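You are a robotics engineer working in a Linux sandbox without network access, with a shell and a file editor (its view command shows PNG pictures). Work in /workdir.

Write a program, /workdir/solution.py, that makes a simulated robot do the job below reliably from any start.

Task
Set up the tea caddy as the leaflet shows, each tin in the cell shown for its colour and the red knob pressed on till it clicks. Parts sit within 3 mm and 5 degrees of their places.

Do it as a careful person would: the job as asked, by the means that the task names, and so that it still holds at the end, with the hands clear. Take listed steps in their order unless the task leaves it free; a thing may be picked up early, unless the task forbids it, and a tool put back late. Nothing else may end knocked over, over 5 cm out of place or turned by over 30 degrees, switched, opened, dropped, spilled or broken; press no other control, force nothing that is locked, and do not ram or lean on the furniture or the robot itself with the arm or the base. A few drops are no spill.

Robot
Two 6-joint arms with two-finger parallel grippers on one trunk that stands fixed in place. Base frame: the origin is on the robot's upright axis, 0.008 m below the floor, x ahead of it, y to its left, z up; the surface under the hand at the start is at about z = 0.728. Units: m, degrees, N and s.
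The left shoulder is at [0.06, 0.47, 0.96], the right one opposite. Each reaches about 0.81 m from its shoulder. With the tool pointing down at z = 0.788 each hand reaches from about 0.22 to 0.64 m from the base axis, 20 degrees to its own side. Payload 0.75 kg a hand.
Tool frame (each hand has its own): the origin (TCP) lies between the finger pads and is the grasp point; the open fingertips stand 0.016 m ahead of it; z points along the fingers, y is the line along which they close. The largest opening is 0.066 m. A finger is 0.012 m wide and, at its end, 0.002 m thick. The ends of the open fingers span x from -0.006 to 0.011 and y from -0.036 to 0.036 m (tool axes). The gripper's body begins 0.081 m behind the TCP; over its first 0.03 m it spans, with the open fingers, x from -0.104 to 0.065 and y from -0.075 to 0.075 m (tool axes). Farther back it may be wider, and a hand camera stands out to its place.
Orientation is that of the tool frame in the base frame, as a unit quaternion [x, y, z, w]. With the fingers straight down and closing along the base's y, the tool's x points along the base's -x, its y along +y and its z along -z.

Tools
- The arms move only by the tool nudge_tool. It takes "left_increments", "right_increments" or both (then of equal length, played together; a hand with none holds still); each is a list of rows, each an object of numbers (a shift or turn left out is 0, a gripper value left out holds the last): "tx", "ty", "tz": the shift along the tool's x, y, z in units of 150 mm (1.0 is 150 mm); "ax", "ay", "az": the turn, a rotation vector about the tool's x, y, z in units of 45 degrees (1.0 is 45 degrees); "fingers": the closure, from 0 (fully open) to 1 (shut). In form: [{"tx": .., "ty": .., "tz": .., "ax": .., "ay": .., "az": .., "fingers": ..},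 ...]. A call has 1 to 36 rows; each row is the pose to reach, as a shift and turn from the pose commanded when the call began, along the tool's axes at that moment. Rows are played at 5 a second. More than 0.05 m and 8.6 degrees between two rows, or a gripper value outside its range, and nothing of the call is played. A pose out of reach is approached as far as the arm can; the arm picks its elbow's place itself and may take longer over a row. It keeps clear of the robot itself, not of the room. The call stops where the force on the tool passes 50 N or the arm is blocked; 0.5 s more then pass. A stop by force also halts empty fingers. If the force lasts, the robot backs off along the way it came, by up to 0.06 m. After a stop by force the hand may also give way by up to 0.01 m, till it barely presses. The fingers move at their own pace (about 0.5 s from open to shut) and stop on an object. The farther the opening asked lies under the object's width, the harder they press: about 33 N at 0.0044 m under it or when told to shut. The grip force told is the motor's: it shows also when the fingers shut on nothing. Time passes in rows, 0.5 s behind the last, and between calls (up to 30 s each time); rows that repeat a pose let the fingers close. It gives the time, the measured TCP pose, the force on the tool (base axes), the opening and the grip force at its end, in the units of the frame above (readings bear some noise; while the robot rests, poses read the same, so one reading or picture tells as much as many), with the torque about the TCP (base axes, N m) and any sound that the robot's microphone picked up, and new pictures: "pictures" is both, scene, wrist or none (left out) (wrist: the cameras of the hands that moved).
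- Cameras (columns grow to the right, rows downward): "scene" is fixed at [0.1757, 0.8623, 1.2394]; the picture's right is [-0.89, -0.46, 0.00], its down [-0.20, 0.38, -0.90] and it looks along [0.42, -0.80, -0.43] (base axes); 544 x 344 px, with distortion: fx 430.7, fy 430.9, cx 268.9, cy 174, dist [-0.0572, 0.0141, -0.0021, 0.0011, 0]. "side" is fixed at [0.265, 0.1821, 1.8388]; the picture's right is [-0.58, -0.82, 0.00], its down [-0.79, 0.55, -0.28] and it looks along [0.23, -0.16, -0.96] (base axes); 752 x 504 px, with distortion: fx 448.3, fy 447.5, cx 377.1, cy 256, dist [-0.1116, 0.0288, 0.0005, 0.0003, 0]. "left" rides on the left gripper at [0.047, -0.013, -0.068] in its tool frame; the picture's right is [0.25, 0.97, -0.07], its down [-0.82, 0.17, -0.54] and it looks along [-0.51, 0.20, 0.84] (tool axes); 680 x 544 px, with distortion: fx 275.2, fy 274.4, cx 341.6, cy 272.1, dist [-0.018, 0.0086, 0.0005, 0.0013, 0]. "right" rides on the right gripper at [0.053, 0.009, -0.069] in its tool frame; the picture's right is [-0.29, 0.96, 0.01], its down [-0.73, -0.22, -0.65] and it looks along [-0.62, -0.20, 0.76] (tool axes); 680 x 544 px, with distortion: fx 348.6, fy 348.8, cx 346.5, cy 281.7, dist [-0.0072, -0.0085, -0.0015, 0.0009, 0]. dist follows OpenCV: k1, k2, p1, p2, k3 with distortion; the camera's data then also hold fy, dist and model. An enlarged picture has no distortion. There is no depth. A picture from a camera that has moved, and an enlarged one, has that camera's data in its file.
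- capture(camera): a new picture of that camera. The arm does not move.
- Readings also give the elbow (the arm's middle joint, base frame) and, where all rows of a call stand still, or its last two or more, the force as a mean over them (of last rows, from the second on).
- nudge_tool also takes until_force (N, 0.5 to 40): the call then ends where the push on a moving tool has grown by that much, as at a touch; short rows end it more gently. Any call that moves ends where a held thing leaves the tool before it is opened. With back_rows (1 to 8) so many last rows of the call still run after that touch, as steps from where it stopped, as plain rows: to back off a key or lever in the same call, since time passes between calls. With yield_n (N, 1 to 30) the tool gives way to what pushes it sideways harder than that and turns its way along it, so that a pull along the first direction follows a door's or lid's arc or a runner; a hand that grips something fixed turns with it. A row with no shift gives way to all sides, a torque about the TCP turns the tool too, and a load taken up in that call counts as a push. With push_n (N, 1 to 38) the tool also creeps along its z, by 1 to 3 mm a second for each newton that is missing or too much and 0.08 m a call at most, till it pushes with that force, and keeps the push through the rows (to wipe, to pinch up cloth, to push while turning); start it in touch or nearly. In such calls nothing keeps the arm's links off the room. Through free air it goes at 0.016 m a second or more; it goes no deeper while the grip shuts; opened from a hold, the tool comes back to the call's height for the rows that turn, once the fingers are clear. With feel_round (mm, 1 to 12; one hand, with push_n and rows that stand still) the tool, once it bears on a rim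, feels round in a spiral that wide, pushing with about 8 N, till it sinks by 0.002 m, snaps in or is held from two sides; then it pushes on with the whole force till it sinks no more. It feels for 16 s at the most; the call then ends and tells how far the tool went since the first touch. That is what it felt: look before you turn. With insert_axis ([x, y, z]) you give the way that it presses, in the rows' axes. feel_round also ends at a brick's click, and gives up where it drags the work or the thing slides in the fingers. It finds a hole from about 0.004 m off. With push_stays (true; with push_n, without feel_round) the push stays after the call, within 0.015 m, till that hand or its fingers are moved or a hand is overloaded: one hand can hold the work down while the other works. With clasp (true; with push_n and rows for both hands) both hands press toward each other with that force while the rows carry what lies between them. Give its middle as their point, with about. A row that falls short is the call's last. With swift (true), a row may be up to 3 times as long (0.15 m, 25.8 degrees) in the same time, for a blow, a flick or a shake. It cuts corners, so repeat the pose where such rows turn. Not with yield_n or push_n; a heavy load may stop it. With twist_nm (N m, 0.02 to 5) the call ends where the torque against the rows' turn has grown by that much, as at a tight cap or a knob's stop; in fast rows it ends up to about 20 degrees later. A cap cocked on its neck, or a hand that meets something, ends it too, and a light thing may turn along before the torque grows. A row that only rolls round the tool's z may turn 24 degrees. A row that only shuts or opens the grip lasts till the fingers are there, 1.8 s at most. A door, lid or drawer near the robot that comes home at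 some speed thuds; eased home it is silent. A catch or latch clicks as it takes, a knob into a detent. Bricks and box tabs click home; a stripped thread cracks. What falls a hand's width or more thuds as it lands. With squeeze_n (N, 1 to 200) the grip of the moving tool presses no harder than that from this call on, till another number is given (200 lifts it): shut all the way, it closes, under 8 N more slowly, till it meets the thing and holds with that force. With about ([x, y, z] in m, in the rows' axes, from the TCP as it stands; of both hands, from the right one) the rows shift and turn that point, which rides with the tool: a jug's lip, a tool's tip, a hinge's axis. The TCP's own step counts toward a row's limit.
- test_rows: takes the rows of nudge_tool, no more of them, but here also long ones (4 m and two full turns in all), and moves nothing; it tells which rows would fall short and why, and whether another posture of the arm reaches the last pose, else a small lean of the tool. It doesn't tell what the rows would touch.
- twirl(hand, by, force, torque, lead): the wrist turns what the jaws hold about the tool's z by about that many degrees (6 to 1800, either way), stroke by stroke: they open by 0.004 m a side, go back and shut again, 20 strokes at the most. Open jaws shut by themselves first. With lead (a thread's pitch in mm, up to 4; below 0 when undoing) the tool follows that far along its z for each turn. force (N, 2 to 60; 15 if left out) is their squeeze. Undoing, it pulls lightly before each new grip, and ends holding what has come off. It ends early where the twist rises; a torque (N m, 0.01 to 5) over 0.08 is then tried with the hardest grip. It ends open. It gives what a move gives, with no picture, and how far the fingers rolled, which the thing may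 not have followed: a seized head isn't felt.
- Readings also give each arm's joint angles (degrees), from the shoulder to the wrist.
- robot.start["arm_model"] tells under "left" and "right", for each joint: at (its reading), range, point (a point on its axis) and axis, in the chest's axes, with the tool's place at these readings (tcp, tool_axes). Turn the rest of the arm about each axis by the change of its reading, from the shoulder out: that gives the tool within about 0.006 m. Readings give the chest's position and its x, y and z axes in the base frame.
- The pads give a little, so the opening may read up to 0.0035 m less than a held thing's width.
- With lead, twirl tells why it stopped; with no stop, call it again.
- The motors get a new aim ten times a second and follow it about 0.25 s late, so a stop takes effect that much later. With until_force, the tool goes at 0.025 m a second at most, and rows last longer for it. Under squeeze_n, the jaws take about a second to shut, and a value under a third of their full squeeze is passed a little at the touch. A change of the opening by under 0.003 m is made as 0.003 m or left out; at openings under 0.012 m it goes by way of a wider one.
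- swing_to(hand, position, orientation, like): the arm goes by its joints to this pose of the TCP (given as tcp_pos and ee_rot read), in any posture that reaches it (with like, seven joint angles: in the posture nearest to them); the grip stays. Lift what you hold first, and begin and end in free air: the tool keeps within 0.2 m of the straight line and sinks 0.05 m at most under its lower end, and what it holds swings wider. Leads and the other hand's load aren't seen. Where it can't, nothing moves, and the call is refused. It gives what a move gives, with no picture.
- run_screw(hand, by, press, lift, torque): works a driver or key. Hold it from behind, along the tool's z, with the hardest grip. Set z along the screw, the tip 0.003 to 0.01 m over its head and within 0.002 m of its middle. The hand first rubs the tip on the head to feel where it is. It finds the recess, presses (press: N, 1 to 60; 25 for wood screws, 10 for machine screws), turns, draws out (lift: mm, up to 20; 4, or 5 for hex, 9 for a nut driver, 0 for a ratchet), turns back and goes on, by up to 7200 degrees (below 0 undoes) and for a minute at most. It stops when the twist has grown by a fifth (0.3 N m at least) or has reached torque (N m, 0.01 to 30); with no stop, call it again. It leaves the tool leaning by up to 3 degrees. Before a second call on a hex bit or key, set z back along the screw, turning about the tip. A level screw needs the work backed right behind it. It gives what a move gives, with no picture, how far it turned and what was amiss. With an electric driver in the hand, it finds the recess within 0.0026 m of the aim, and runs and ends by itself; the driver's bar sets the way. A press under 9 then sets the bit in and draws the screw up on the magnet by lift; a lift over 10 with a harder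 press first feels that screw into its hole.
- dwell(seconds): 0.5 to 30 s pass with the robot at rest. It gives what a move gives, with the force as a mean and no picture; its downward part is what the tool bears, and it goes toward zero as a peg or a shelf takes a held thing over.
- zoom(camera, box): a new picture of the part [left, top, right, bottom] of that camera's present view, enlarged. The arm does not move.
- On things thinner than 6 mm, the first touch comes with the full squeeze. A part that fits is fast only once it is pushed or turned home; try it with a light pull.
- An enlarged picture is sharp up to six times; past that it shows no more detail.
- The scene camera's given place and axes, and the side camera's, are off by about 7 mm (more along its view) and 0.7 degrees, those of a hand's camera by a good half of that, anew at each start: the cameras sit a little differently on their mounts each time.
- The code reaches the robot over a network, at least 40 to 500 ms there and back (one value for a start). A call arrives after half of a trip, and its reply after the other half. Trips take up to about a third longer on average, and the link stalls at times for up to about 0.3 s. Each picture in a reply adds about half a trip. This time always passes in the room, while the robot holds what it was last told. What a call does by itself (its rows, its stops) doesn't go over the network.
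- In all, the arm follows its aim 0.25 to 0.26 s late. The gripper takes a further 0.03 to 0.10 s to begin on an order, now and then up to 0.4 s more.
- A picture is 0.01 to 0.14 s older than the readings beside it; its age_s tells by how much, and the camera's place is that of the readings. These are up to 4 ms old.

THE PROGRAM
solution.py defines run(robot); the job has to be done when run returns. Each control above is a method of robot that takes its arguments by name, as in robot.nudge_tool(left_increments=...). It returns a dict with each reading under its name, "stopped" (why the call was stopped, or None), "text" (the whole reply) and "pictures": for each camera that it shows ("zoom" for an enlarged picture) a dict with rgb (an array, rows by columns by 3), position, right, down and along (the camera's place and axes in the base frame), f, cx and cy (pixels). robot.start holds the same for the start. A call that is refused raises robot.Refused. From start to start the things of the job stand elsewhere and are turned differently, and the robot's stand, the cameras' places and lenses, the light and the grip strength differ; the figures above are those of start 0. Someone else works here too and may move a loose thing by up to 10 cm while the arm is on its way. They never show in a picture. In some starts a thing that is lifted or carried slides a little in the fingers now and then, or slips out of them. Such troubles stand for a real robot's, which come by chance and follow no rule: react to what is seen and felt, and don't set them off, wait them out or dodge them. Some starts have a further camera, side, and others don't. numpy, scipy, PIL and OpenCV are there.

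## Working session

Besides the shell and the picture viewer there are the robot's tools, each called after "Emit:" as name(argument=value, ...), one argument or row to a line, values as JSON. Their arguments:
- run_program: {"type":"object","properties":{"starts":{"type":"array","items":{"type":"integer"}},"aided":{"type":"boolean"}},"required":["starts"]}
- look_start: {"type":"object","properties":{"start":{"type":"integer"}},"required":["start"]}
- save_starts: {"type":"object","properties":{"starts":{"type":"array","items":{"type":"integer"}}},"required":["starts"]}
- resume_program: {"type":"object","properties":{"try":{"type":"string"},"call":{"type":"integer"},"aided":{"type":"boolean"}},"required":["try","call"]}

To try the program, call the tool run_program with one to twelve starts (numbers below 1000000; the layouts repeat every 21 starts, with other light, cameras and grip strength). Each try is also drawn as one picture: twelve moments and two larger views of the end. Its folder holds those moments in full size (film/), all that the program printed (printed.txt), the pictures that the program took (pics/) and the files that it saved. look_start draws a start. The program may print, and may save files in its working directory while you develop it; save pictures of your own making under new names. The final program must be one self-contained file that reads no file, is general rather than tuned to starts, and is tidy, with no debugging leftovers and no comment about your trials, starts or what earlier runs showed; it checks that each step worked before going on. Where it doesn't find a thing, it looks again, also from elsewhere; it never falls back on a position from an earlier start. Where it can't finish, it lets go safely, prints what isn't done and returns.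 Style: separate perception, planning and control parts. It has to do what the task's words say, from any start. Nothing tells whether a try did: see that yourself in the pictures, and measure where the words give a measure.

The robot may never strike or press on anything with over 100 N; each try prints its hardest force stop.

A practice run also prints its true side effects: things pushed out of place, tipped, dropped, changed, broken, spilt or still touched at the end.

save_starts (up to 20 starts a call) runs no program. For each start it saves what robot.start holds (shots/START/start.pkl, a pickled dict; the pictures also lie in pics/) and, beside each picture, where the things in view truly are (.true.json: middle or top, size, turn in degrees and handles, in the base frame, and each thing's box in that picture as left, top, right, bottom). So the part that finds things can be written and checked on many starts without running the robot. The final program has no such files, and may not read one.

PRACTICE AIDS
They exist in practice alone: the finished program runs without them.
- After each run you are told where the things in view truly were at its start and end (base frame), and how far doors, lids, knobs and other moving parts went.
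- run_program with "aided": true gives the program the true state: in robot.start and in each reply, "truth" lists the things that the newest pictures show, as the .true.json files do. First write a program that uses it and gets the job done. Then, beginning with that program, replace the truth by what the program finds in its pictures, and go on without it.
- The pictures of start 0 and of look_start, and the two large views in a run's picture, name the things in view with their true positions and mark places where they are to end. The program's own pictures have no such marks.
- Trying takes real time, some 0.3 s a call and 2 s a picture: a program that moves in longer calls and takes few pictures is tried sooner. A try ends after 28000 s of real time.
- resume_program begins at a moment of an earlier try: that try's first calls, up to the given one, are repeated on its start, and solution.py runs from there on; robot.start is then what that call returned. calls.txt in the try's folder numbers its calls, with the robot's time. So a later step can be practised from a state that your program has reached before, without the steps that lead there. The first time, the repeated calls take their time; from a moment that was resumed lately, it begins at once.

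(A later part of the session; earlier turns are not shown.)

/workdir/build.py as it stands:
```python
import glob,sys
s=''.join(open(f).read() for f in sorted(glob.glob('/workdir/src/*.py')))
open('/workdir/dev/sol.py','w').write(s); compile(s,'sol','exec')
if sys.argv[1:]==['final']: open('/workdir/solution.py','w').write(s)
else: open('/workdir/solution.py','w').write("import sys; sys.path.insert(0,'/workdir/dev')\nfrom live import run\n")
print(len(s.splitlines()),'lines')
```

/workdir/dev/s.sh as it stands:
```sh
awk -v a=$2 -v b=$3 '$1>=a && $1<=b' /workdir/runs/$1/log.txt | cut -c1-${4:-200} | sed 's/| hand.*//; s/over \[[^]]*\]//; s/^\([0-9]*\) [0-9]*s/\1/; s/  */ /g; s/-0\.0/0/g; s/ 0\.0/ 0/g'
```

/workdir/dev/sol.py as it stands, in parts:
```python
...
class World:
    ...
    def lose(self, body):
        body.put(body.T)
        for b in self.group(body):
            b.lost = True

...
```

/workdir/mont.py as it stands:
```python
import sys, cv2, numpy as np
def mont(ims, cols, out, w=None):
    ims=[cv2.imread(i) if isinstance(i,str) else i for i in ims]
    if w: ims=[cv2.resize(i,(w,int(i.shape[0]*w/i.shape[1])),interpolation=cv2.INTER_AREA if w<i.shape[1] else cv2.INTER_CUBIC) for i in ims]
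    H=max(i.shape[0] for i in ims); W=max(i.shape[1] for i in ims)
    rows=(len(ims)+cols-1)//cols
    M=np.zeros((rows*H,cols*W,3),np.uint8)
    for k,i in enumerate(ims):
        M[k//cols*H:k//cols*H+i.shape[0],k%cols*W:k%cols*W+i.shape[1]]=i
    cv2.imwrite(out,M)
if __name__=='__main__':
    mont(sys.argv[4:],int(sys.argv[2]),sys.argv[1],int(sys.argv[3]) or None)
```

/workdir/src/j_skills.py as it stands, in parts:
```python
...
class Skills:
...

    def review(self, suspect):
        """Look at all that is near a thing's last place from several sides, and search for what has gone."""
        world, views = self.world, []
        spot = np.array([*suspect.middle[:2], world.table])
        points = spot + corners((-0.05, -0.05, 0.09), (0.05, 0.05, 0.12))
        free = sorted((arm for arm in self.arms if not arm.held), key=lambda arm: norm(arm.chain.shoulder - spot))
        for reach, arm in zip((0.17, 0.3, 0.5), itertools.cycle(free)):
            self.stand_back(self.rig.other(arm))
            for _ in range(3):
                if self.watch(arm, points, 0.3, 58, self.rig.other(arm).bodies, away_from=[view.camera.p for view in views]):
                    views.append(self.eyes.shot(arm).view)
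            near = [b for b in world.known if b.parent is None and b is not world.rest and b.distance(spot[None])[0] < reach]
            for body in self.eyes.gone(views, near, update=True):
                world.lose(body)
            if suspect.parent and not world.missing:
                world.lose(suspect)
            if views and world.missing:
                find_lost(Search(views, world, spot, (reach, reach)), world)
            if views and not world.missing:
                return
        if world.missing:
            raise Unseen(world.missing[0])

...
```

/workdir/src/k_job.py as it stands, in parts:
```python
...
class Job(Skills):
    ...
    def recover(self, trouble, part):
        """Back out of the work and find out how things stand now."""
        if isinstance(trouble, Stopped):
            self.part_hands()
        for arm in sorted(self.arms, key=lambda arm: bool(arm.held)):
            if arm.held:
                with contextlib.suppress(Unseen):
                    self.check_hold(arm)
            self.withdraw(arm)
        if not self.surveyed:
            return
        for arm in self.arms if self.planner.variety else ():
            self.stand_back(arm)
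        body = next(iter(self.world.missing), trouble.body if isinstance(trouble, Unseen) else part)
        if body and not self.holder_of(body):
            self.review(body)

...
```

Emit:
run_program(
  starts=[126,149,150,151,154,155,157,158,160,162,163,165],
  aided=true,
)

```text
start 126: the program ran to its end; ended at 579 s after 365 calls; force stops 0; side effects: none; picture: runs/035_start126/film.png
truly, at the start (base frame, m): tea caddy middle [0.593, -0.031, 0.812], turned -86.0 degrees; short divider middle [0.392, 0.352, 0.76], turned -93.0 degrees; short divider middle [0.435, 0.35, 0.76], turned -93.0 degrees; short divider middle [0.477, 0.348, 0.76], turned -93.0 degrees; long divider middle [0.52, 0.346, 0.76], turned -93.0 degrees; tea menu card middle [0.562, 0.344, 0.798], turned -93.0 degrees; assam tea tin middle [0.436, -0.408, 0.774], turned -80.0 degrees; green tea tin middle [0.694, -0.243, 0.774], turned -101.0 degrees; chamomile tea tin middle [0.569, -0.23, 0.774], turned -109.0 degrees; mint tea tin middle [0.544, -0.38, 0.774], turned -92.0 degrees; rooibos tea tin middle [0.514, -0.31, 0.774], turned -72.0 degrees; berry tea tin middle [0.353, -0.251, 0.774], turned -64.0 degrees; jasmine tea tin middle [0.63, -0.431, 0.774], turned -91.0 degrees; chai tea tin middle [0.68, -0.339, 0.774], turned -92.0 degrees; caddy handle middle [0.407, 0.02, 0.754], turned 167.0 degrees; handle knob middle [0.484, -0.215, 0.739], turned -127.0 degrees
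truly, at the end (base frame, m): tea caddy middle [0.28, 0.02, 0.812], turned -90.0 degrees; short divider middle [0.275, -0.05, 0.76], turned 0.0 degrees; short divider middle [0.435, 0.35, 0.76], turned -93.0 degrees; short divider middle [0.477, 0.348, 0.76], turned -93.0 degrees; long divider middle [0.52, 0.346, 0.76], turned -93.0 degrees; tea menu card middle [0.562, 0.344, 0.798], turned -93.0 degrees; assam tea tin middle [0.436, -0.408, 0.774], turned -80.0 degrees; green tea tin middle [0.694, -0.243, 0.774], turned -101.0 degrees; chamomile tea tin middle [0.569, -0.23, 0.774], turned -109.0 degrees; mint tea tin middle [0.544, -0.38, 0.774], turned -92.0 degrees; rooibos tea tin middle [0.514, -0.31, 0.774], turned -72.0 degrees; berry tea tin middle [0.353, -0.251, 0.774], turned -64.0 degrees; jasmine tea tin middle [0.63, -0.431, 0.774], turned -91.0 degrees; chai tea tin middle [0.68, -0.339, 0.774], turned -92.0 degrees; caddy handle middle [0.273, 0.016, 0.871], turned 0.0 degrees; handle knob middle [0.484, -0.215, 0.739], turned -127.0 degrees
78 TEST. carry<bring_caddy<prepare| 95  caddy unseen. review<recover| 150  caddy unseen. track<size_up<reach_for<carry<br| 249  hands can't reach the rod. plan_drawing<plan_drawing_clear<| DONE 361 JUDGE n=3 worst rod 0.7

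start 149: the program ran to its end; ended at 1190 s after 848 calls; force stops 0; side effects: none; picture: runs/035_start149/film.png
truly, at the start (base frame, m): tea caddy middle [0.6, 0.033, 0.803], turned -107.0 degrees; short divider middle [0.471, 0.421, 0.753], turned -105.0 degrees; short divider middle [0.511, 0.411, 0.753], turned -105.0 degrees; short divider middle [0.55, 0.4, 0.753], turned -105.0 degrees; long divider middle [0.589, 0.389, 0.753], turned -105.0 degrees; tea menu card middle [0.628, 0.378, 0.789], turned -105.0 degrees; assam tea tin middle [0.53, -0.171, 0.766], turned -107.0 degrees; green tea tin middle [0.571, -0.383, 0.766], turned -109.0 degrees; chamomile tea tin middle [0.439, -0.347, 0.766], turned -49.0 degrees; mint tea tin middle [0.726, -0.233, 0.766], turned -131.0 degrees; rooibos tea tin middle [0.747, -0.349, 0.766], turned -117.0 degrees; berry tea tin middle [0.631, -0.163, 0.766], turned -63.0 degrees; jasmine tea tin middle [0.437, -0.26, 0.766], turned -119.0 degrees; chai tea tin middle [0.557, -0.261, 0.766], turned -82.0 degrees; caddy handle middle [0.446, 0.045, 0.747], turned 176.0 degrees; handle knob middle [0.414, -0.19, 0.733], turned -103.0 degrees
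truly, at the end (base frame, m): tea caddy middle [0.297, 0.02, 0.802], turned -90.0 degrees; short divider middle [0.291, -0.046, 0.753], turned 0.0 degrees; short divider middle [0.291, 0.021, 0.753], turned 180.0 degrees; short divider middle [0.291, 0.087, 0.753], turned 180.0 degrees; long divider middle [0.291, 0.02, 0.753], turned -90.0 degrees; tea menu card middle [0.368, 0.019, 0.812], turned -90.0 degrees; assam tea tin middle [0.259, 0.12, 0.774], turned -77.0 degrees; green tea tin middle [0.258, 0.053, 0.774], turned -79.0 degrees; chamomile tea tin middle [0.259, -0.012, 0.774], turned -18.0 degrees; mint tea tin middle [0.258, -0.08, 0.774], turned 124.0 degrees; rooibos tea tin middle [0.324, 0.119, 0.774], turned -86.0 degrees; berry tea tin middle [0.324, 0.052, 0.774], turned -63.0 degrees; jasmine tea tin middle [0.325, -0.012, 0.774], turned -118.0 degrees; chai tea tin middle [0.325, -0.079, 0.774], turned 159.0 degrees; caddy handle middle [0.291, 0.017, 0.859], turned 180.0 degrees; handle knob middle [0.291, 0.182, 0.859], turned 0.0 degrees
725 DROP play<follow<travel<hover<fetch<f| 735  knob lies another way round. size_up<reach_for<pick<fetch<fit| 746  knob lies another way round. size_up<reach_for<pick<fetch<fit| DONE 844 JUDGE n=16 worst knob 1.8 tinbelief 0.9

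start 150: the program ran to its end; ended at 1332 s after 899 calls; force stops 0; side effects: none; picture: runs/035_start150/film.png
truly, at the start (base frame, m): tea caddy middle [0.598, 0.059, 0.79], turned -105.0 degrees; short divider middle [0.495, 0.379, 0.745], turned -82.0 degrees; short divider middle [0.533, 0.378, 0.745], turned -82.0 degrees; short divider middle [0.568, 0.4, 0.745], turned -82.0 degrees; long divider middle [0.607, 0.388, 0.745], turned -82.0 degrees; tea menu card middle [0.644, 0.393, 0.778], turned -82.0 degrees; assam tea tin middle [0.612, -0.118, 0.757], turned -117.0 degrees; green tea tin middle [0.391, -0.284, 0.757], turned -118.0 degrees; chamomile tea tin middle [0.484, -0.338, 0.757], turned -111.0 degrees; mint tea tin middle [0.523, -0.252, 0.757], turned -150.0 degrees; rooibos tea tin middle [0.471, -0.094, 0.757], turned -99.0 degrees; berry tea tin middle [0.613, -0.269, 0.757], turned -126.0 degrees; jasmine tea tin middle [0.637, -0.378, 0.757], turned -136.0 degrees; chai tea tin middle [0.344, -0.161, 0.757], turned -119.0 degrees; caddy handle middle [0.463, 0.111, 0.739], turned -7.0 degrees; handle knob middle [0.434, -0.161, 0.727], turned -106.0 degrees
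truly, at the end (base frame, m): tea caddy middle [0.302, 0.023, 0.79], turned -90.0 degrees; short divider middle [0.297, -0.038, 0.745], turned 1.0 degrees; short divider middle [0.296, 0.023, 0.745], turned 0.0 degrees; short divider middle [0.296, 0.084, 0.745], turned -180.0 degrees; long divider middle [0.296, 0.023, 0.745], turned -89.0 degrees; tea menu card middle [0.367, 0.023, 0.799], turned -90.0 degrees; assam tea tin middle [0.265, 0.115, 0.764], turned -87.0 degrees; green tea tin middle [0.266, 0.054, 0.764], turned -103.0 degrees; chamomile tea tin middle [0.267, -0.007, 0.764], turned -81.0 degrees; mint tea tin middle [0.267, -0.069, 0.764], turned 135.0 degrees; rooibos tea tin middle [0.325, 0.115, 0.764], turned -114.0 degrees; berry tea tin middle [0.326, 0.053, 0.764], turned -110.0 degrees; jasmine tea tin middle [0.326, -0.006, 0.764], turned -120.0 degrees; chai tea tin middle [0.327, -0.068, 0.764], turned 106.0 degrees; caddy handle middle [0.296, 0.02, 0.842], turned 0.0 degrees; handle knob middle [0.295, 0.172, 0.842], turned -180.0 degrees
DONE 895 JUDGE n=16 worst red tin 1.6 tinbelief 1.2

start 151: the program ran to its end; ended at 1310 s after 818 calls; force stops 0; side effects: none; picture: runs/035_start151/film.png
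truly, at the start (base frame, m): tea caddy middle [0.621, 0.12, 0.812], turned -84.0 degrees; short divider middle [0.427, 0.394, 0.761], turned -72.0 degrees; short divider middle [0.467, 0.406, 0.761], turned -72.0 degrees; short divider middle [0.507, 0.419, 0.761], turned -72.0 degrees; long divider middle [0.547, 0.432, 0.761], turned -72.0 degrees; tea menu card middle [0.587, 0.445, 0.799], turned -72.0 degrees; assam tea tin middle [0.576, -0.214, 0.774], turned -131.0 degrees; green tea tin middle [0.718, -0.123, 0.774], turned -73.0 degrees; chamomile tea tin middle [0.652, -0.341, 0.774], turned -43.0 degrees; mint tea tin middle [0.612, -0.104, 0.774], turned -100.0 degrees; rooibos tea tin middle [0.672, -0.252, 0.774], turned -87.0 degrees; berry tea tin middle [0.494, -0.326, 0.774], turned -74.0 degrees; jasmine tea tin middle [0.423, -0.168, 0.774], turned -101.0 degrees; chai tea tin middle [0.751, -0.238, 0.774], turned -110.0 degrees; caddy handle middle [0.478, 0.102, 0.755], turned -1.0 degrees; handle knob middle [0.366, 0.022, 0.741], turned -112.0 degrees
truly, at the end (base frame, m): tea caddy middle [0.299, 0.032, 0.812], turned -90.0 degrees; short divider middle [0.293, -0.036, 0.761], turned 180.0 degrees; short divider middle [0.293, 0.032, 0.761], turned 0.0 degrees; short divider middle [0.293, 0.1, 0.761], turned 0.0 degrees; long divider middle [0.293, 0.032, 0.761], turned 90.0 degrees; tea menu card middle [0.375, 0.03, 0.822], turned -90.0 degrees; assam tea tin middle [0.26, 0.134, 0.783], turned -101.0 degrees; green tea tin middle [0.259, 0.066, 0.783], turned -43.0 degrees; chamomile tea tin middle [0.26, -0.002, 0.783], turned 3.0 degrees; mint tea tin middle [0.259, -0.07, 0.783], turned 140.0 degrees; rooibos tea tin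 middle [0.329, 0.134, 0.783], turned -72.0 degrees; berry tea tin middle [0.328, 0.064, 0.783], turned 121.0 degrees; jasmine tea tin middle [0.328, -0.003, 0.783], turned -115.0 degrees; chai tea tin middle [0.328, -0.071, 0.783], turned 40.0 degrees; caddy handle middle [0.292, 0.028, 0.87], turned 0.0 degrees; handle knob middle [0.294, 0.198, 0.87], turned 0.0 degrees
DONE 814 JUDGE n=16 worst card 2.8 tinbelief 1.2

start 154: the program ran to its end; ended at 1391 s after 796 calls; force stops 0; side effects: none; picture: runs/035_start154/film.png
truly, at the start (base frame, m): tea caddy middle [0.582, 0.062, 0.786], turned -76.0 degrees; short divider middle [0.405, 0.376, 0.741], turned -101.0 degrees; short divider middle [0.441, 0.369, 0.741], turned -101.0 degrees; short divider middle [0.477, 0.358, 0.741], turned -102.0 degrees; long divider middle [0.514, 0.354, 0.741], turned -101.0 degrees; tea menu card middle [0.55, 0.347, 0.774], turned -101.0 degrees; assam tea tin middle [0.546, -0.196, 0.752], turned -123.0 degrees; green tea tin middle [0.58, -0.391, 0.752], turned -59.0 degrees; chamomile tea tin middle [0.682, -0.277, 0.752], turned -85.0 degrees; mint tea tin middle [0.638, -0.408, 0.752], turned -60.0 degrees; rooibos tea tin middle [0.585, -0.303, 0.752], turned -97.0 degrees; berry tea tin middle [0.365, -0.263, 0.752], turned -41.0 degrees; jasmine tea tin middle [0.633, -0.198, 0.752], turned -125.0 degrees; chai tea tin middle [0.493, -0.287, 0.752], turned -93.0 degrees; caddy handle middle [0.405, 0.023, 0.735], turned 176.0 degrees; handle knob middle [0.428, -0.155, 0.723], turned -73.0 degrees
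truly, at the end (base frame, m): tea caddy middle [0.275, 0.022, 0.786], turned -89.0 degrees; short divider middle [0.27, -0.039, 0.741], turned -179.0 degrees; short divider middle [0.269, 0.021, 0.741], turned 1.0 degrees; short divider middle [0.269, 0.082, 0.741], turned -179.0 degrees; long divider middle [0.27, 0.021, 0.741], turned -89.0 degrees; tea menu card middle [0.34, 0.023, 0.794], turned -90.0 degrees; assam tea tin middle [0.238, 0.112, 0.76], turned 148.0 degrees; green tea tin middle [0.238, 0.051, 0.76], turned -28.0 degrees; chamomile tea tin middle [0.239, -0.009, 0.76], turned 51.0 degrees; mint tea tin middle [0.24, -0.07, 0.76], turned -104.0 degrees; rooibos tea tin middle [0.298, 0.112, 0.76], turned -52.0 degrees; berry tea tin middle [0.299, 0.052, 0.76], turned 140.0 degrees; jasmine tea tin middle [0.299, -0.008, 0.76], turned -110.0 degrees; chai tea tin middle [0.301, -0.069, 0.76], turned 147.0 degrees; caddy handle middle [0.269, 0.018, 0.837], turned -179.0 degrees; handle knob middle [0.267, 0.169, 0.837], turned 1.0 degrees
DONE 792 JUDGE n=16 worst green tin 1.1 tinbelief 0.8

start 155: the program ran to its end; ended at 1284 s after 879 calls; force stops 0; side effects: none; picture: runs/035_start155/film.png
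truly, at the start (base frame, m): tea caddy middle [0.622, 0.097, 0.792], turned -103.0 degrees; short divider middle [0.49, 0.427, 0.742], turned -106.0 degrees; short divider middle [0.53, 0.42, 0.742], turned -106.0 degrees; short divider middle [0.57, 0.409, 0.742], turned -106.0 degrees; long divider middle [0.609, 0.397, 0.742], turned -106.0 degrees; tea menu card middle [0.648, 0.386, 0.779], turned -106.0 degrees; assam tea tin middle [0.635, -0.176, 0.755], turned -114.0 degrees; green tea tin middle [0.561, -0.371, 0.755], turned -126.0 degrees; chamomile tea tin middle [0.431, -0.365, 0.755], turned -81.0 degrees; mint tea tin middle [0.433, -0.249, 0.755], turned -101.0 degrees; rooibos tea tin middle [0.725, -0.152, 0.755], turned -72.0 degrees; berry tea tin middle [0.737, -0.247, 0.755], turned -76.0 degrees; jasmine tea tin middle [0.549, -0.249, 0.755], turned -123.0 degrees; chai tea tin middle [0.624, -0.247, 0.755], turned -89.0 degrees; caddy handle middle [0.468, 0.136, 0.736], turned 177.0 degrees; handle knob middle [0.57, -0.154, 0.722], turned -85.0 degrees
truly, at the end (base frame, m): tea caddy middle [0.305, 0.02, 0.792], turned -90.0 degrees; short divider middle [0.299, -0.046, 0.742], turned 180.0 degrees; short divider middle [0.299, 0.021, 0.742], turned 180.0 degrees; short divider middle [0.299, 0.087, 0.742], turned 180.0 degrees; long divider middle [0.299, 0.021, 0.742], turned 90.0 degrees; tea menu card middle [0.377, 0.019, 0.801], turned -90.0 degrees; assam tea tin middle [0.267, 0.12, 0.763], turned -87.0 degrees; green tea tin middle [0.266, 0.054, 0.763], turned -97.0 degrees; chamomile tea tin middle [0.267, -0.013, 0.763], turned -51.0 degrees; mint tea tin middle [0.266, -0.079, 0.763], turned -176.0 degrees; rooibos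 tea tin middle [0.333, 0.12, 0.763], turned 13.0 degrees; berry tea tin middle [0.333, 0.054, 0.763], turned -62.0 degrees; jasmine tea tin middle [0.332, -0.013, 0.763], turned -115.0 degrees; chai tea tin middle [0.332, -0.081, 0.763], turned 151.0 degrees; caddy handle middle [0.298, 0.017, 0.849], turned 180.0 degrees; handle knob middle [0.298, 0.183, 0.849], turned 0.0 degrees
50 something is in the right hand's way. settle<reach_for<carry<bring_cad| 449 DROP play<follow<travel<hover<fetch<l| 551 DROP play<follow<move_by<withdraw<fet| DONE 875 JUDGE n=16 worst black tin 1.9 tinbelief 0.8

start 157: the program ran to its end; ended at 1264 s after 798 calls; force stops 0; side effects: none; picture: runs/035_start157/film.png
truly, at the start (base frame, m): tea caddy middle [0.558, 0.011, 0.8], turned -119.0 degrees; short divider middle [0.395, 0.334, 0.752], turned -83.0 degrees; short divider middle [0.434, 0.339, 0.752], turned -83.0 degrees; short divider middle [0.472, 0.344, 0.752], turned -83.0 degrees; long divider middle [0.511, 0.349, 0.752], turned -83.0 degrees; tea menu card middle [0.55, 0.354, 0.787], turned -83.0 degrees; assam tea tin middle [0.67, -0.401, 0.765], turned -102.0 degrees; green tea tin middle [0.499, -0.416, 0.765], turned -111.0 degrees; chamomile tea tin middle [0.515, -0.206, 0.765], turned -66.0 degrees; mint tea tin middle [0.392, -0.436, 0.765], turned -91.0 degrees; rooibos tea tin middle [0.341, -0.201, 0.765], turned -129.0 degrees; berry tea tin middle [0.509, -0.309, 0.765], turned -57.0 degrees; jasmine tea tin middle [0.656, -0.235, 0.765], turned -112.0 degrees; chai tea tin middle [0.601, -0.322, 0.765], turned -68.0 degrees; caddy handle middle [0.412, 0.067, 0.746], turned 164.0 degrees; handle knob middle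 [0.423, -0.188, 0.733], turned -114.0 degrees
truly, at the end (base frame, m): tea caddy middle [0.273, 0.02, 0.8], turned -90.0 degrees; short divider middle [0.267, -0.043, 0.752], turned 180.0 degrees; short divider middle [0.267, 0.02, 0.752], turned 0.0 degrees; short divider middle [0.267, 0.084, 0.752], turned 180.0 degrees; long divider middle [0.267, 0.02, 0.752], turned -90.0 degrees; tea menu card middle [0.343, 0.02, 0.808], turned -90.0 degrees; assam tea tin middle [0.237, 0.117, 0.772], turned -12.0 degrees; green tea tin middle [0.236, 0.051, 0.772], turned -67.0 degrees; chamomile tea tin middle [0.236, -0.011, 0.772], turned -51.0 degrees; mint tea tin middle [0.235, -0.074, 0.772], turned -137.0 degrees; rooibos tea tin middle [0.3, 0.115, 0.772], turned -158.0 degrees; berry tea tin middle [0.299, 0.051, 0.772], turned -43.0 degrees; jasmine tea tin middle [0.299, -0.011, 0.772], turned -82.0 degrees; chai tea tin middle [0.297, -0.075, 0.772], turned -169.0 degrees; caddy handle middle [0.266, 0.017, 0.854], turned 180.0 degrees; handle knob middle [0.268, 0.175, 0.854], turned 180.0 degrees
403 DROP play<follow<travel<hover<fetch<l| DONE 794 JUDGE n=16 worst card 2.0 tinbelief 0.7

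start 158: the program ran to its end; ended at 1314 s after 967 calls; force stops 0; side effects: none; picture: runs/035_start158/film.png
truly, at the start (base frame, m): tea caddy middle [0.617, 0.07, 0.802], turned -84.0 degrees; short divider middle [0.451, 0.394, 0.751], turned -63.0 degrees; short divider middle [0.488, 0.413, 0.751], turned -63.0 degrees; short divider middle [0.526, 0.433, 0.751], turned -63.0 degrees; long divider middle [0.564, 0.452, 0.751], turned -63.0 degrees; tea menu card middle [0.601, 0.472, 0.788], turned -63.0 degrees; assam tea tin middle [0.447, -0.298, 0.764], turned -131.0 degrees; green tea tin middle [0.653, -0.339, 0.764], turned -111.0 degrees; chamomile tea tin middle [0.753, -0.227, 0.764], turned -58.0 degrees; mint tea tin middle [0.379, -0.19, 0.764], turned -98.0 degrees; rooibos tea tin middle [0.585, -0.221, 0.764], turned -52.0 degrees; berry tea tin middle [0.693, -0.133, 0.764], turned -88.0 degrees; jasmine tea tin middle [0.662, -0.246, 0.764], turned -100.0 degrees; chai tea tin middle [0.544, -0.128, 0.764], turned -79.0 degrees; caddy handle middle [0.43, 0.054, 0.744], turned -159.0 degrees; handle knob middle [0.464, -0.196, 0.73], turned -116.0 degrees
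truly, at the end (base frame, m): tea caddy middle [0.28, -0.019, 0.802], turned -89.0 degrees; short divider middle [0.275, -0.088, 0.751], turned -179.0 degrees; short divider middle [0.274, -0.019, 0.751], turned 1.0 degrees; short divider middle [0.273, 0.05, 0.751], turned -179.0 degrees; long divider middle [0.274, -0.019, 0.751], turned -89.0 degrees; tea menu card middle [0.354, -0.018, 0.812], turned -89.0 degrees; assam tea tin middle [0.239, 0.084, 0.772], turned 30.0 degrees; green tea tin middle [0.239, 0.015, 0.772], turned 24.0 degrees; chamomile tea tin middle [0.241, -0.054, 0.772], turned -34.0 degrees; mint tea tin middle [0.241, -0.123, 0.772], turned 173.0 degrees; rooibos tea tin middle [0.306, 0.084, 0.772], turned 10.0 degrees; berry tea tin middle [0.308, 0.015, 0.772], turned -86.0 degrees; jasmine tea tin middle [0.309, -0.052, 0.772], turned -109.0 degrees; chai tea tin middle [0.31, -0.123, 0.772], turned 76.0 degrees; caddy handle middle [0.273, -0.023, 0.861], turned -179.0 degrees; handle knob middle [0.27, 0.149, 0.861], turned 1.0 degrees
37  teal tin unseen. track<size_up<reach_for<pick<fet| 444 DROP play<follow<travel<hover<fetch<l| 644 DROP play<follow<move_by<withdraw<fet| DONE 963 JUDGE n=16 worst knob 2.2 tinbelief 1.0

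start 160: the program ran to its end; ended at 1164 s after 844 calls; force stops 0; side effects: none; picture: runs/035_start160/film.png
truly, at the start (base frame, m): tea caddy middle [0.585, -0.05, 0.79], turned -116.0 degrees; short divider middle [0.475, 0.318, 0.741], turned -104.0 degrees; short divider middle [0.514, 0.308, 0.741], turned -104.0 degrees; short divider middle [0.553, 0.299, 0.741], turned -104.0 degrees; long divider middle [0.592, 0.289, 0.741], turned -104.0 degrees; tea menu card middle [0.631, 0.279, 0.776], turned -104.0 degrees; assam tea tin middle [0.52, -0.409, 0.753], turned -142.0 degrees; green tea tin middle [0.703, -0.281, 0.753], turned -81.0 degrees; chamomile tea tin middle [0.344, -0.242, 0.753], turned -92.0 degrees; mint tea tin middle [0.636, -0.251, 0.753], turned -83.0 degrees; rooibos tea tin middle [0.537, -0.326, 0.753], turned -81.0 degrees; berry tea tin middle [0.396, -0.426, 0.753], turned -92.0 degrees; jasmine tea tin middle [0.596, -0.451, 0.753], turned -107.0 degrees; chai tea tin middle [0.698, -0.354, 0.753], turned -107.0 degrees; caddy handle middle [0.452, 0.005, 0.735], turned 165.0 degrees; handle knob middle [0.543, -0.263, 0.721], turned -74.0 degrees
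truly, at the end (base frame, m): tea caddy middle [0.297, 0.019, 0.79], turned -90.0 degrees; short divider middle [0.29, -0.046, 0.741], turned 180.0 degrees; short divider middle [0.291, 0.019, 0.741], turned 0.0 degrees; short divider middle [0.291, 0.084, 0.741], turned 0.0 degrees; long divider middle [0.29, 0.019, 0.741], turned 90.0 degrees; tea menu card middle [0.365, 0.02, 0.799], turned -90.0 degrees; assam tea tin middle [0.259, 0.116, 0.761], turned -98.0 degrees; green tea tin middle [0.258, 0.053, 0.761], turned -36.0 degrees; chamomile tea tin middle [0.259, -0.014, 0.761], turned -92.0 degrees; mint tea tin middle [0.257, -0.078, 0.761], turned -158.0 degrees; rooibos tea tin middle [0.324, 0.117, 0.761], turned -6.0 degrees; berry tea tin middle [0.325, 0.051, 0.761], turned -122.0 degrees; jasmine tea tin middle [0.323, -0.014, 0.761], turned -142.0 degrees; chai tea tin middle [0.324, -0.08, 0.761], turned 118.0 degrees; caddy handle middle [0.29, 0.015, 0.845], turned 180.0 degrees; handle knob middle [0.291, 0.179, 0.845], turned 0.0 degrees
402  white tin unseen. track<size_up<reach_for<pick<fet| 411  white tin unseen. track<size_up<reach_for<pick<fet| 422  white tin unseen. track<size_up<reach_for<pick<fet| 433  white tin unseen. track<size_up<reach_for<pick<fet| DONE 840 JUDGE n=16 worst card 2.2 tinbelief 1.4

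start 162: the program ran to its end; ended at 1352 s after 922 calls; force stops 0; side effects: none; picture: runs/035_start162/film.png
truly, at the start (base frame, m): tea caddy middle [0.566, -0.054, 0.797], turned -88.0 degrees; short divider middle [0.377, 0.236, 0.746], turned -71.0 degrees; short divider middle [0.416, 0.25, 0.746], turned -71.0 degrees; short divider middle [0.456, 0.264, 0.746], turned -71.0 degrees; long divider middle [0.496, 0.277, 0.746], turned -71.0 degrees; tea menu card middle [0.536, 0.291, 0.783], turned -71.0 degrees; assam tea tin middle [0.27, -0.369, 0.759], turned -112.0 degrees; green tea tin middle [0.352, -0.31, 0.759], turned -117.0 degrees; chamomile tea tin middle [0.48, -0.374, 0.759], turned -105.0 degrees; mint tea tin middle [0.709, -0.309, 0.759], turned -138.0 degrees; rooibos tea tin middle [0.519, -0.26, 0.759], turned -72.0 degrees; berry tea tin middle [0.675, -0.421, 0.759], turned -79.0 degrees; jasmine tea tin middle [0.597, -0.311, 0.759], turned -127.0 degrees; chai tea tin middle [0.581, -0.512, 0.759], turned -102.0 degrees; caddy handle middle [0.425, -0.041, 0.739], turned 170.0 degrees; handle knob middle [0.357, -0.233, 0.725], turned -119.0 degrees
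truly, at the end (base frame, m): tea caddy middle [0.287, 0.001, 0.797], turned -90.0 degrees; short divider middle [0.282, -0.068, 0.746], turned -180.0 degrees; short divider middle [0.281, 0.001, 0.746], turned 1.0 degrees; short divider middle [0.28, 0.069, 0.746], turned 0.0 degrees; long divider middle [0.281, 0.0, 0.746], turned -90.0 degrees; tea menu card middle [0.361, 0.001, 0.807], turned -89.0 degrees; assam tea tin middle [0.246, 0.104, 0.768], turned 68.0 degrees; green tea tin middle [0.247, 0.035, 0.768], turned -102.0 degrees; chamomile tea tin middle [0.248, -0.034, 0.768], turned -77.0 degrees; mint tea tin middle [0.249, -0.103, 0.768], turned -138.0 degrees; rooibos tea tin middle [0.316, 0.103, 0.768], turned 167.0 degrees; berry tea tin middle [0.315, 0.036, 0.768], turned -50.0 degrees; jasmine tea tin middle [0.315, -0.033, 0.768], turned -112.0 degrees; chai tea tin middle [0.317, -0.104, 0.768], turned 132.0 degrees; caddy handle middle [0.281, -0.003, 0.856], turned -180.0 degrees; handle knob middle [0.28, 0.168, 0.856], turned -180.0 degrees
430 DROP play<follow<travel<hover<fetch<l| DONE 918 JUDGE n=16 worst knob 2.8 tinbelief 1.1

start 163: the program ran to its end; ended at 1399 s after 845 calls; force stops 0; side effects: none; picture: runs/035_start163/film.png
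truly, at the start (base frame, m): tea caddy middle [0.585, -0.062, 0.791], turned -90.0 degrees; short divider middle [0.463, 0.266, 0.745], turned -64.0 degrees; short divider middle [0.497, 0.283, 0.745], turned -64.0 degrees; short divider middle [0.531, 0.299, 0.745], turned -64.0 degrees; long divider middle [0.565, 0.316, 0.745], turned -64.0 degrees; tea menu card middle [0.599, 0.332, 0.779], turned -64.0 degrees; assam tea tin middle [0.646, -0.398, 0.757], turned -117.0 degrees; green tea tin middle [0.582, -0.486, 0.757], turned -105.0 degrees; chamomile tea tin middle [0.587, -0.285, 0.757], turned -49.0 degrees; mint tea tin middle [0.49, -0.381, 0.757], turned -105.0 degrees; rooibos tea tin middle [0.709, -0.152, 0.757], turned -83.0 degrees; berry tea tin middle [0.412, -0.367, 0.757], turned -34.0 degrees; jasmine tea tin middle [0.33, -0.331, 0.757], turned -134.0 degrees; chai tea tin middle [0.387, -0.436, 0.757], turned -53.0 degrees; caddy handle middle [0.439, -0.052, 0.739], turned 1.0 degrees; handle knob middle [0.445, -0.286, 0.727], turned -79.0 degrees
truly, at the end (base frame, m): tea caddy middle [0.292, 0.023, 0.791], turned -89.0 degrees; short divider middle [0.287, -0.038, 0.745], turned 1.0 degrees; short divider middle [0.286, 0.023, 0.745], turned 1.0 degrees; short divider middle [0.286, 0.085, 0.745], turned -179.0 degrees; long divider middle [0.287, 0.023, 0.745], turned -89.0 degrees; tea menu card middle [0.36, 0.025, 0.799], turned -89.0 degrees; assam tea tin middle [0.254, 0.114, 0.764], turned -57.0 degrees; green tea tin middle [0.256, 0.052, 0.764], turned -58.0 degrees; chamomile tea tin middle [0.257, -0.008, 0.764], turned -19.0 degrees; mint tea tin middle [0.258, -0.069, 0.764], turned -165.0 degrees; rooibos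 tea tin middle [0.316, 0.115, 0.764], turned -67.0 degrees; berry tea tin middle [0.315, 0.055, 0.764], turned -64.0 degrees; jasmine tea tin middle [0.318, -0.007, 0.764], turned -59.0 degrees; chai tea tin middle [0.319, -0.069, 0.764], turned -143.0 degrees; caddy handle middle [0.285, 0.02, 0.843], turned 1.0 degrees; handle knob middle [0.283, 0.173, 0.843], turned 1.0 degrees
DONE 841 JUDGE n=16 worst rod 2.4 tinbelief 1.4

start 165: the program ran to its end; ended at 1687 s after 906 calls; force stops 0; side effects: none; picture: runs/035_start165/film.png
truly, at the start (base frame, m): tea caddy middle [0.575, 0.031, 0.793], turned -91.0 degrees; short divider middle [0.505, 0.353, 0.744], turned -85.0 degrees; short divider middle [0.544, 0.356, 0.744], turned -85.0 degrees; short divider middle [0.584, 0.359, 0.744], turned -85.0 degrees; long divider middle [0.624, 0.357, 0.744], turned -86.0 degrees; tea menu card middle [0.664, 0.365, 0.78], turned -85.0 degrees; assam tea tin middle [0.683, -0.362, 0.757], turned -132.0 degrees; green tea tin middle [0.438, -0.389, 0.757], turned -142.0 degrees; chamomile tea tin middle [0.709, -0.187, 0.757], turned -34.0 degrees; mint tea tin middle [0.634, -0.216, 0.757], turned -97.0 degrees; rooibos tea tin middle [0.51, -0.365, 0.757], turned -86.0 degrees; berry tea tin middle [0.496, -0.253, 0.757], turned -66.0 degrees; jasmine tea tin middle [0.335, -0.244, 0.757], turned -120.0 degrees; chai tea tin middle [0.612, -0.333, 0.757], turned -72.0 degrees; caddy handle middle [0.424, 0.015, 0.738], turned -173.0 degrees; handle knob middle [0.306, -0.024, 0.725], turned -73.0 degrees
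truly, at the end (base frame, m): tea caddy middle [0.286, 0.019, 0.793], turned -90.0 degrees; short divider middle [0.28, -0.046, 0.744], turned -180.0 degrees; short divider middle [0.28, 0.019, 0.744], turned 0.0 degrees; short divider middle [0.28, 0.084, 0.744], turned -180.0 degrees; long divider middle [0.279, 0.019, 0.744], turned -90.0 degrees; tea menu card middle [0.357, 0.018, 0.802], turned -90.0 degrees; assam tea tin middle [0.246, 0.115, 0.765], turned -87.0 degrees; green tea tin middle [0.248, 0.051, 0.765], turned -113.0 degrees; chamomile tea tin middle [0.248, -0.013, 0.765], turned 85.0 degrees; mint tea tin middle [0.247, -0.078, 0.765], turned 173.0 degrees; rooibos tea tin middle [0.313, 0.116, 0.765], turned -26.0 degrees; berry tea tin middle [0.313, 0.052, 0.765], turned 9.0 degrees; jasmine tea tin middle [0.314, -0.013, 0.765], turned -135.0 degrees; chai tea tin middle [0.312, -0.078, 0.765], turned -177.0 degrees; caddy handle middle [0.279, 0.015, 0.848], turned -180.0 degrees; handle knob middle [0.279, 0.177, 0.848], turned 0.0 degrees
38  knob unseen. track<size_up<reach_for<pick<fet| DONE 902 JUDGE n=16 worst card 2.0 tinbelief 1.0
```

```bash
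cd /workdir && ls runs | tail -13 | tr '\n' ' ' && cat solution.py && cat dev/plan.json && ls bak && echo '{}' > dev/plan.json && cp -r src bak/10; bash dev/s.sh 035_start160 398 446 150 | grep -v "travel\|WATCH"; echo ------; bash dev/s.sh 035_start155 36 56 150
```

```text
034_start139 035_start126 035_start149 035_start150 035_start151 035_start154 035_start155 035_start157 035_start158 035_start160 035_start162 035_start163 035_start165 import sys; sys.path.insert(0,'/workdir/dev')
from live import run
{"126": {"drop": [["caddy","right",0.8,2]], "steps": [1,16,19]}}
1
2
3
4
5
6
7
8
9
398 fit leave_seated | caddy 474 0.59 [0 -0.1 0 0 0 0] | purple tin 98 0.74 [0.7 -0.9 -0.1 -0.1 0.2 0] 
398 fit leave_seated | caddy 471 0.59 [0 -0.1 0.1 0 0 0] | purple tin 96 0.73 [0.4 -1.1 -0.1 -0.3 0.5 0] 
398 SEATED purple tin [0.7 -0.9 -0.1 -0.1 0.2 0]
399 CHECKPOINT 9
399 STAND_IN white tin
400 . move_by r 8 [316.8 51.8 904.7] w 56.2 F [0.0 0.4 -0.6]
402 fit size_up | white tin 6 09 [0.8 0.5 0 0 0 0] 
402 fit size_up | white tin 8 0.12 [0.3 1.6 -5.6 -0.2 -0.2 0] 
402 PRINT 402 Trouble: the white tin isn't where it was expected. track<size_up<reach_for<pick<fet
402 RECOVER white tin
402 REVIEW white tin
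409 gone [] of 3
409 STAND_IN white tin
411 fit size_up | white tin 21 0.22 [-2.2 -2.5 -0.2 0 0 0] 
411 fit size_up | white tin 15 0.10 [-12.6 -8.7 -3.1 0.2 -0.1 0] 
411 PRINT 411 Trouble: the white tin isn't where it was expected. track<size_up<reach_for<pick<fet
411 RECOVER white tin
413 REVIEW white tin
420 gone [] of 3
420 STAND_IN white tin
422 fit size_up | white tin 22 0.24 [-1.6 -2.7 -0.4 0 0 0] 
422 fit size_up | white tin 20 0.15 [-17.3 0 -1.7 0.1 -0.1 0] 
422 PRINT 422 Trouble: the white tin isn't where it was expected. track<size_up<reach_for<pick<fet
422 RECOVER white tin
424 REVIEW white tin
431 gone [] of 3
431 STAND_IN white tin
433 fit size_up | white tin 19 0.13 [-4.7 -0.7 -0.2 0 0 0] 
433 fit size_up | white tin 13 07 [-7.6 2.4 0.9 0.1 -0.1 0] 
433 PRINT 433 Trouble: the white tin isn't where it was expected. track<size_up<reach_for<pick<fet
433 RECOVER white tin
435 REVIEW white tin
442 gone ['white tin'] of 3
442 found white tin [643.8 -438.6 711.5] [0.0 0 0]
442 STAND_IN white tin
444 fit size_up | white tin 77 0.68 [-0.3 0.8 0.6 0 0 0] 
444 fit size_up | white tin 83 0.82 [-0.3 0.9 1.0 0 0 0] 
445 . settle r 2 [643.3 -446.6 835.3] w 66.0 F [-4.4 0.3 -0.2]
445 settle 1 [0.7 -0.2 -1.3] [-0.1 0.1 0]
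446 . settle r 9 [642.5 -447.0 792.1] w 66.0 F [0.8 -0.4 0.7]
446 settle 1 [-0.1 -0.7 0.5] [-0.2 0 0.4]
------
36 . travel l 13 [625.8 244.0 898.0] w 33.9 F [-5.4 3.6 0.7]
37 fit size_up | caddy 104 0.87 [0.4 -1.0 0.1 -0.1 -0.1 -0.1] 
37 settle 0 [0.5 -1.0 2.0] [-0.4 0 -0.2]
38 . settle l 11 [644.0 241.2 846.1] w 33.9 F [-6.4 2.3 0.2]
38 settle 1 [-0.8 0.6 1.5] [-0.3 0.2 -0.2]
39 fit reach_for | caddy 93 0.85 [0.2 0.4 0 0 0 0] 
40 . settle l 2 [645.8 241.7 845.7] w 33.9 F [-3.8 0 0]
41 . settle l 2 [645.1 240.0 845.4] w 33.9 F [-5.0 2.7 0.1]
41 settle 2 [-0.1 -0.4 0.8] [0.1 0 0.1]
42 . travel r 23 [571.4 -85.4 885.9] w 65.9 F [-5.9 -3.4 0]
43 fit size_up | caddy 87 0.93 [0.2 -0.7 0 0 0.1 0.2] 
43 settle 0 [1.1 0.8 0.9] [-0.1 0 -0.3]
44 . settle r 11 [577.1 -56.2 841.5] w 65.9 F [-6.8 -3.2 0.8]
44 settle 1 [-0.5 -0.8 1.5] [-0.1 0.2 0]
45 fit reach_for | caddy 85 0.95 [0 0.1 0 0 0 0] 
46 . settle r 2 [578.8 -55.6 841.4] w 65.9 F [-6.8 -4.6 0.4]
47 . settle r 2 [578.8 -55.1 839.4] w 65.9 F [-6.2 -4.1 -0.4]
48 . settle r 2 [576.4 -56.3 833.6] w 65.9 F [7.5 3.4 -0.3]
49 . settle r 3 [573.9 -57.1 831.1] w 65.9 F [1.5 0.7 -1.8]
50 PRINT 50 Trouble: something is in the right hand's way. settle<reach_for<carry<bring_cad
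50 RECOVER short divider
51 . move_by l 8 [626.8 245.4 888.7] w 33.9 F [7.2 -3.3 -1.0]
52 . move_by r 9 [565.3 -91.5 876.1] w 65.9 F [7.1 3.5 -1.0]
52 REVIEW short divider
53 . travel r 23 [338.0 -333.6 1062.2] w 65.9 F [2.8 2.1 1.2]
53 WATCH left
54 . travel l 11 [418.4 347.2 996.5] w 65.9 F [2.5 -2.3 0.4]
55 WATCH left
56 . travel l 8 [398.0 469.8 1005.5] w 65.9 F [3.8 0.6 1.8]
```

```bash
cd /workdir && python3 mont.py v/a.png 1 1200 runs/035_start160/gone_0409.jpg runs/035_start160/gone_0420.jpg; sed -n 44,51p runs/035_start155/calls.txt | cut -c1-250; bash dev/s.sh 035_start155 60 80 150 | grep -v "WATCH"
```

```text
44 90.0 s nudge_tool
45 90.2 s capture
46 91.3 s nudge_tool
47 92.3 s nudge_tool
48 93.3 s nudge_tool
49 94.5 s nudge_tool
50 95.4 s swing_to
51 97.7 s nudge_tool
60 . travel l 18 [624.1 240.7 893.3] w 33.9 F [-0.8 -0.2 1.5]
61 fit size_up | caddy 106 0.87 [0 -0.2 1.3 0 0 0] 
62 . settle l 2 [626.7 246.9 893.0] w 33.9 F [-0.2 -0.7 -1.9]
63 . settle l 2 [626.9 245.6 895.2] w 33.9 F [-0.5 -0.2 -1.4]
63 settle 2 [0.1 0.9 0.1] [0.1 0.2 -0.3]
64 . settle l 11 [646.2 239.4 845.9] w 33.9 F [-5.8 3.0 1.0]
65 . settle l 2 [645.2 240.2 840.8] w 33.9 F [7.4 -3.0 -1.0]
66 . settle l 2 [644.5 240.9 841.9] w 33.9 F [2.5 -1.9 -1.5]
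67 . settle l 2 [645.2 241.2 843.0] w 33.9 F [-0.4 0.1 -2.4]
67 settle 4 [-0.6 0.9 -0.7] [0 0.1 -0.1]
68 fit reach_for | caddy 88 0.84 [-0.1 -0.1 0 0 0 0] 
68 settle 0 [-0.3 0.6 -0.7] [0.0 0 -0.1]
69 . travel r 23 [568.5 -85.9 883.5] w 65.9 F [-3.5 -0.8 -0.3]
70 fit size_up | caddy 90 0.93 [0.6 -0.4 0.4 0 0 0.1] 
70 settle 0 [-2.4 0.4 -1.5] [0 -0.2 0.1]
71 . settle r 10 [578.9 -56.8 840.0] w 65.9 F [-6.4 -3.7 0.9]
71 settle 1 [0.9 -1.3 0.5] [-0.1 0 0.3]
72 fit reach_for | caddy 86 0.95 [0.1 -0.2 0.1 0 0 0] 
73 . settle r 2 [579.3 -56.3 838.9] w 65.9 F [-6.4 -3.3 -0.4]
74 . settle r 2 [577.1 -56.1 834.6] w 65.9 F [7.4 3.2 -0.8]
75 . settle r 2 [575.3 -56.7 834.0] w 65.9 F [1.8 2.4 -0.9]
76 . settle r 3 [575.2 -56.8 835.5] w 65.9 F [-0.2 0 -1.4]
77 . settle r 2 [577.5 -55.0 840.8] w 65.9 F [6.6 4.5 -0.7]
78 . settle r 2 [577.3 -56.5 838.7] w 65.9 F [-1.8 0.6 0.9]
78 settle 6 [-0.6 -1.0 -0.9] [0.2 0.1 0.3]
79 . grip l 2 [645.3 240.5 843.3] w 9.9 F [-1.5 -0.5 0.3]
79 . grip r 2 [577.4 -56.8 838.4] w 45.0 F [-1.6 -0.5 0.8]
80 . carry l 8 [645.1 239.1 920.9] w 9.9 F [0.0 -0.6 -6.8]
80 . carry r 8 [577.3 -58.5 918.5] w 45.0 F [-0.4 0.1 -4.6][ WARN:0@0.012] global loadsave.cpp:275 findDecoder imread_('runs/035_start160/gone_0409.jpg'): can't open/read file: check file path/integrity
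[ WARN:0@0.012] global loadsave.cpp:275 findDecoder imread_('runs/035_start160/gone_0420.jpg'): can't open/read file: check file path/integrity
Traceback (most recent call last):
  File "/workdir/mont.py", line 12, in <module>
    mont(sys.argv[4:],int(sys.argv[2]),sys.argv[1],int(sys.argv[3]) or None)
    ~~~~^^^^^^^^^^^^^^^^^^^^^^^^^^^^^^^^^^^^^^^^^^^^^^^^^^^^^^^^^^^^^^^^^^^^
  File "/workdir/mont.py", line 4, in mont
    if w: ims=[cv2.resize(i,(w,int(i.shape[0]*w/i.shape[1])),interpolation=cv2.INTER_AREA if w<i.shape[1] else cv2.INTER_CUBIC) for i in ims]
                                   ^^^^^^^
AttributeError: 'NoneType' object has no attribute 'shape'
```

View /workdir/v/a.png

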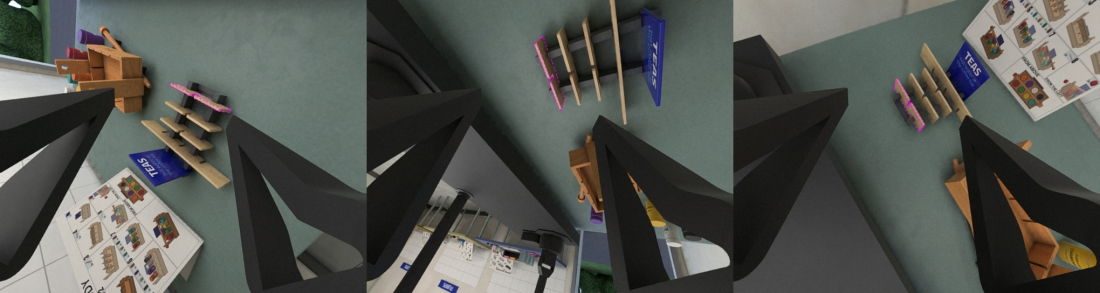

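```bash
cd /workdir && PYTHONPATH=. python3 - <<'E'
from dev.ed import *
sub('src/j_skills.py','def review(self, suspect):','def review(self, suspect, unseen):')
sub('src/j_skills.py','''            if suspect.parent and not world.missing:
                world.lose(suspect)
''','''            if (suspect.parent or unseen and suspect in world.small) and not world.missing:
                world.lose(suspect)
''')
sub('src/k_job.py','''            self.review(body)''','''            self.review(body, isinstance(trouble, Unseen))''')
E
python3 build.py final && python3 -c "import solution; print('ok')" && grep -n "open(\|pickle\|import " solution.py
```

```text
2866 lines
ok
1:import contextlib
2:import itertools
3:import os
4:from functools import cache, partial
8:import cv2
9:import numpy as np
10:from scipy.ndimage import gaussian_filter
11:from scipy.optimize import least_squares, linear_sum_assignment
12:from scipy.spatial import ConvexHull
13:from scipy.spatial.transform import Rotation
```

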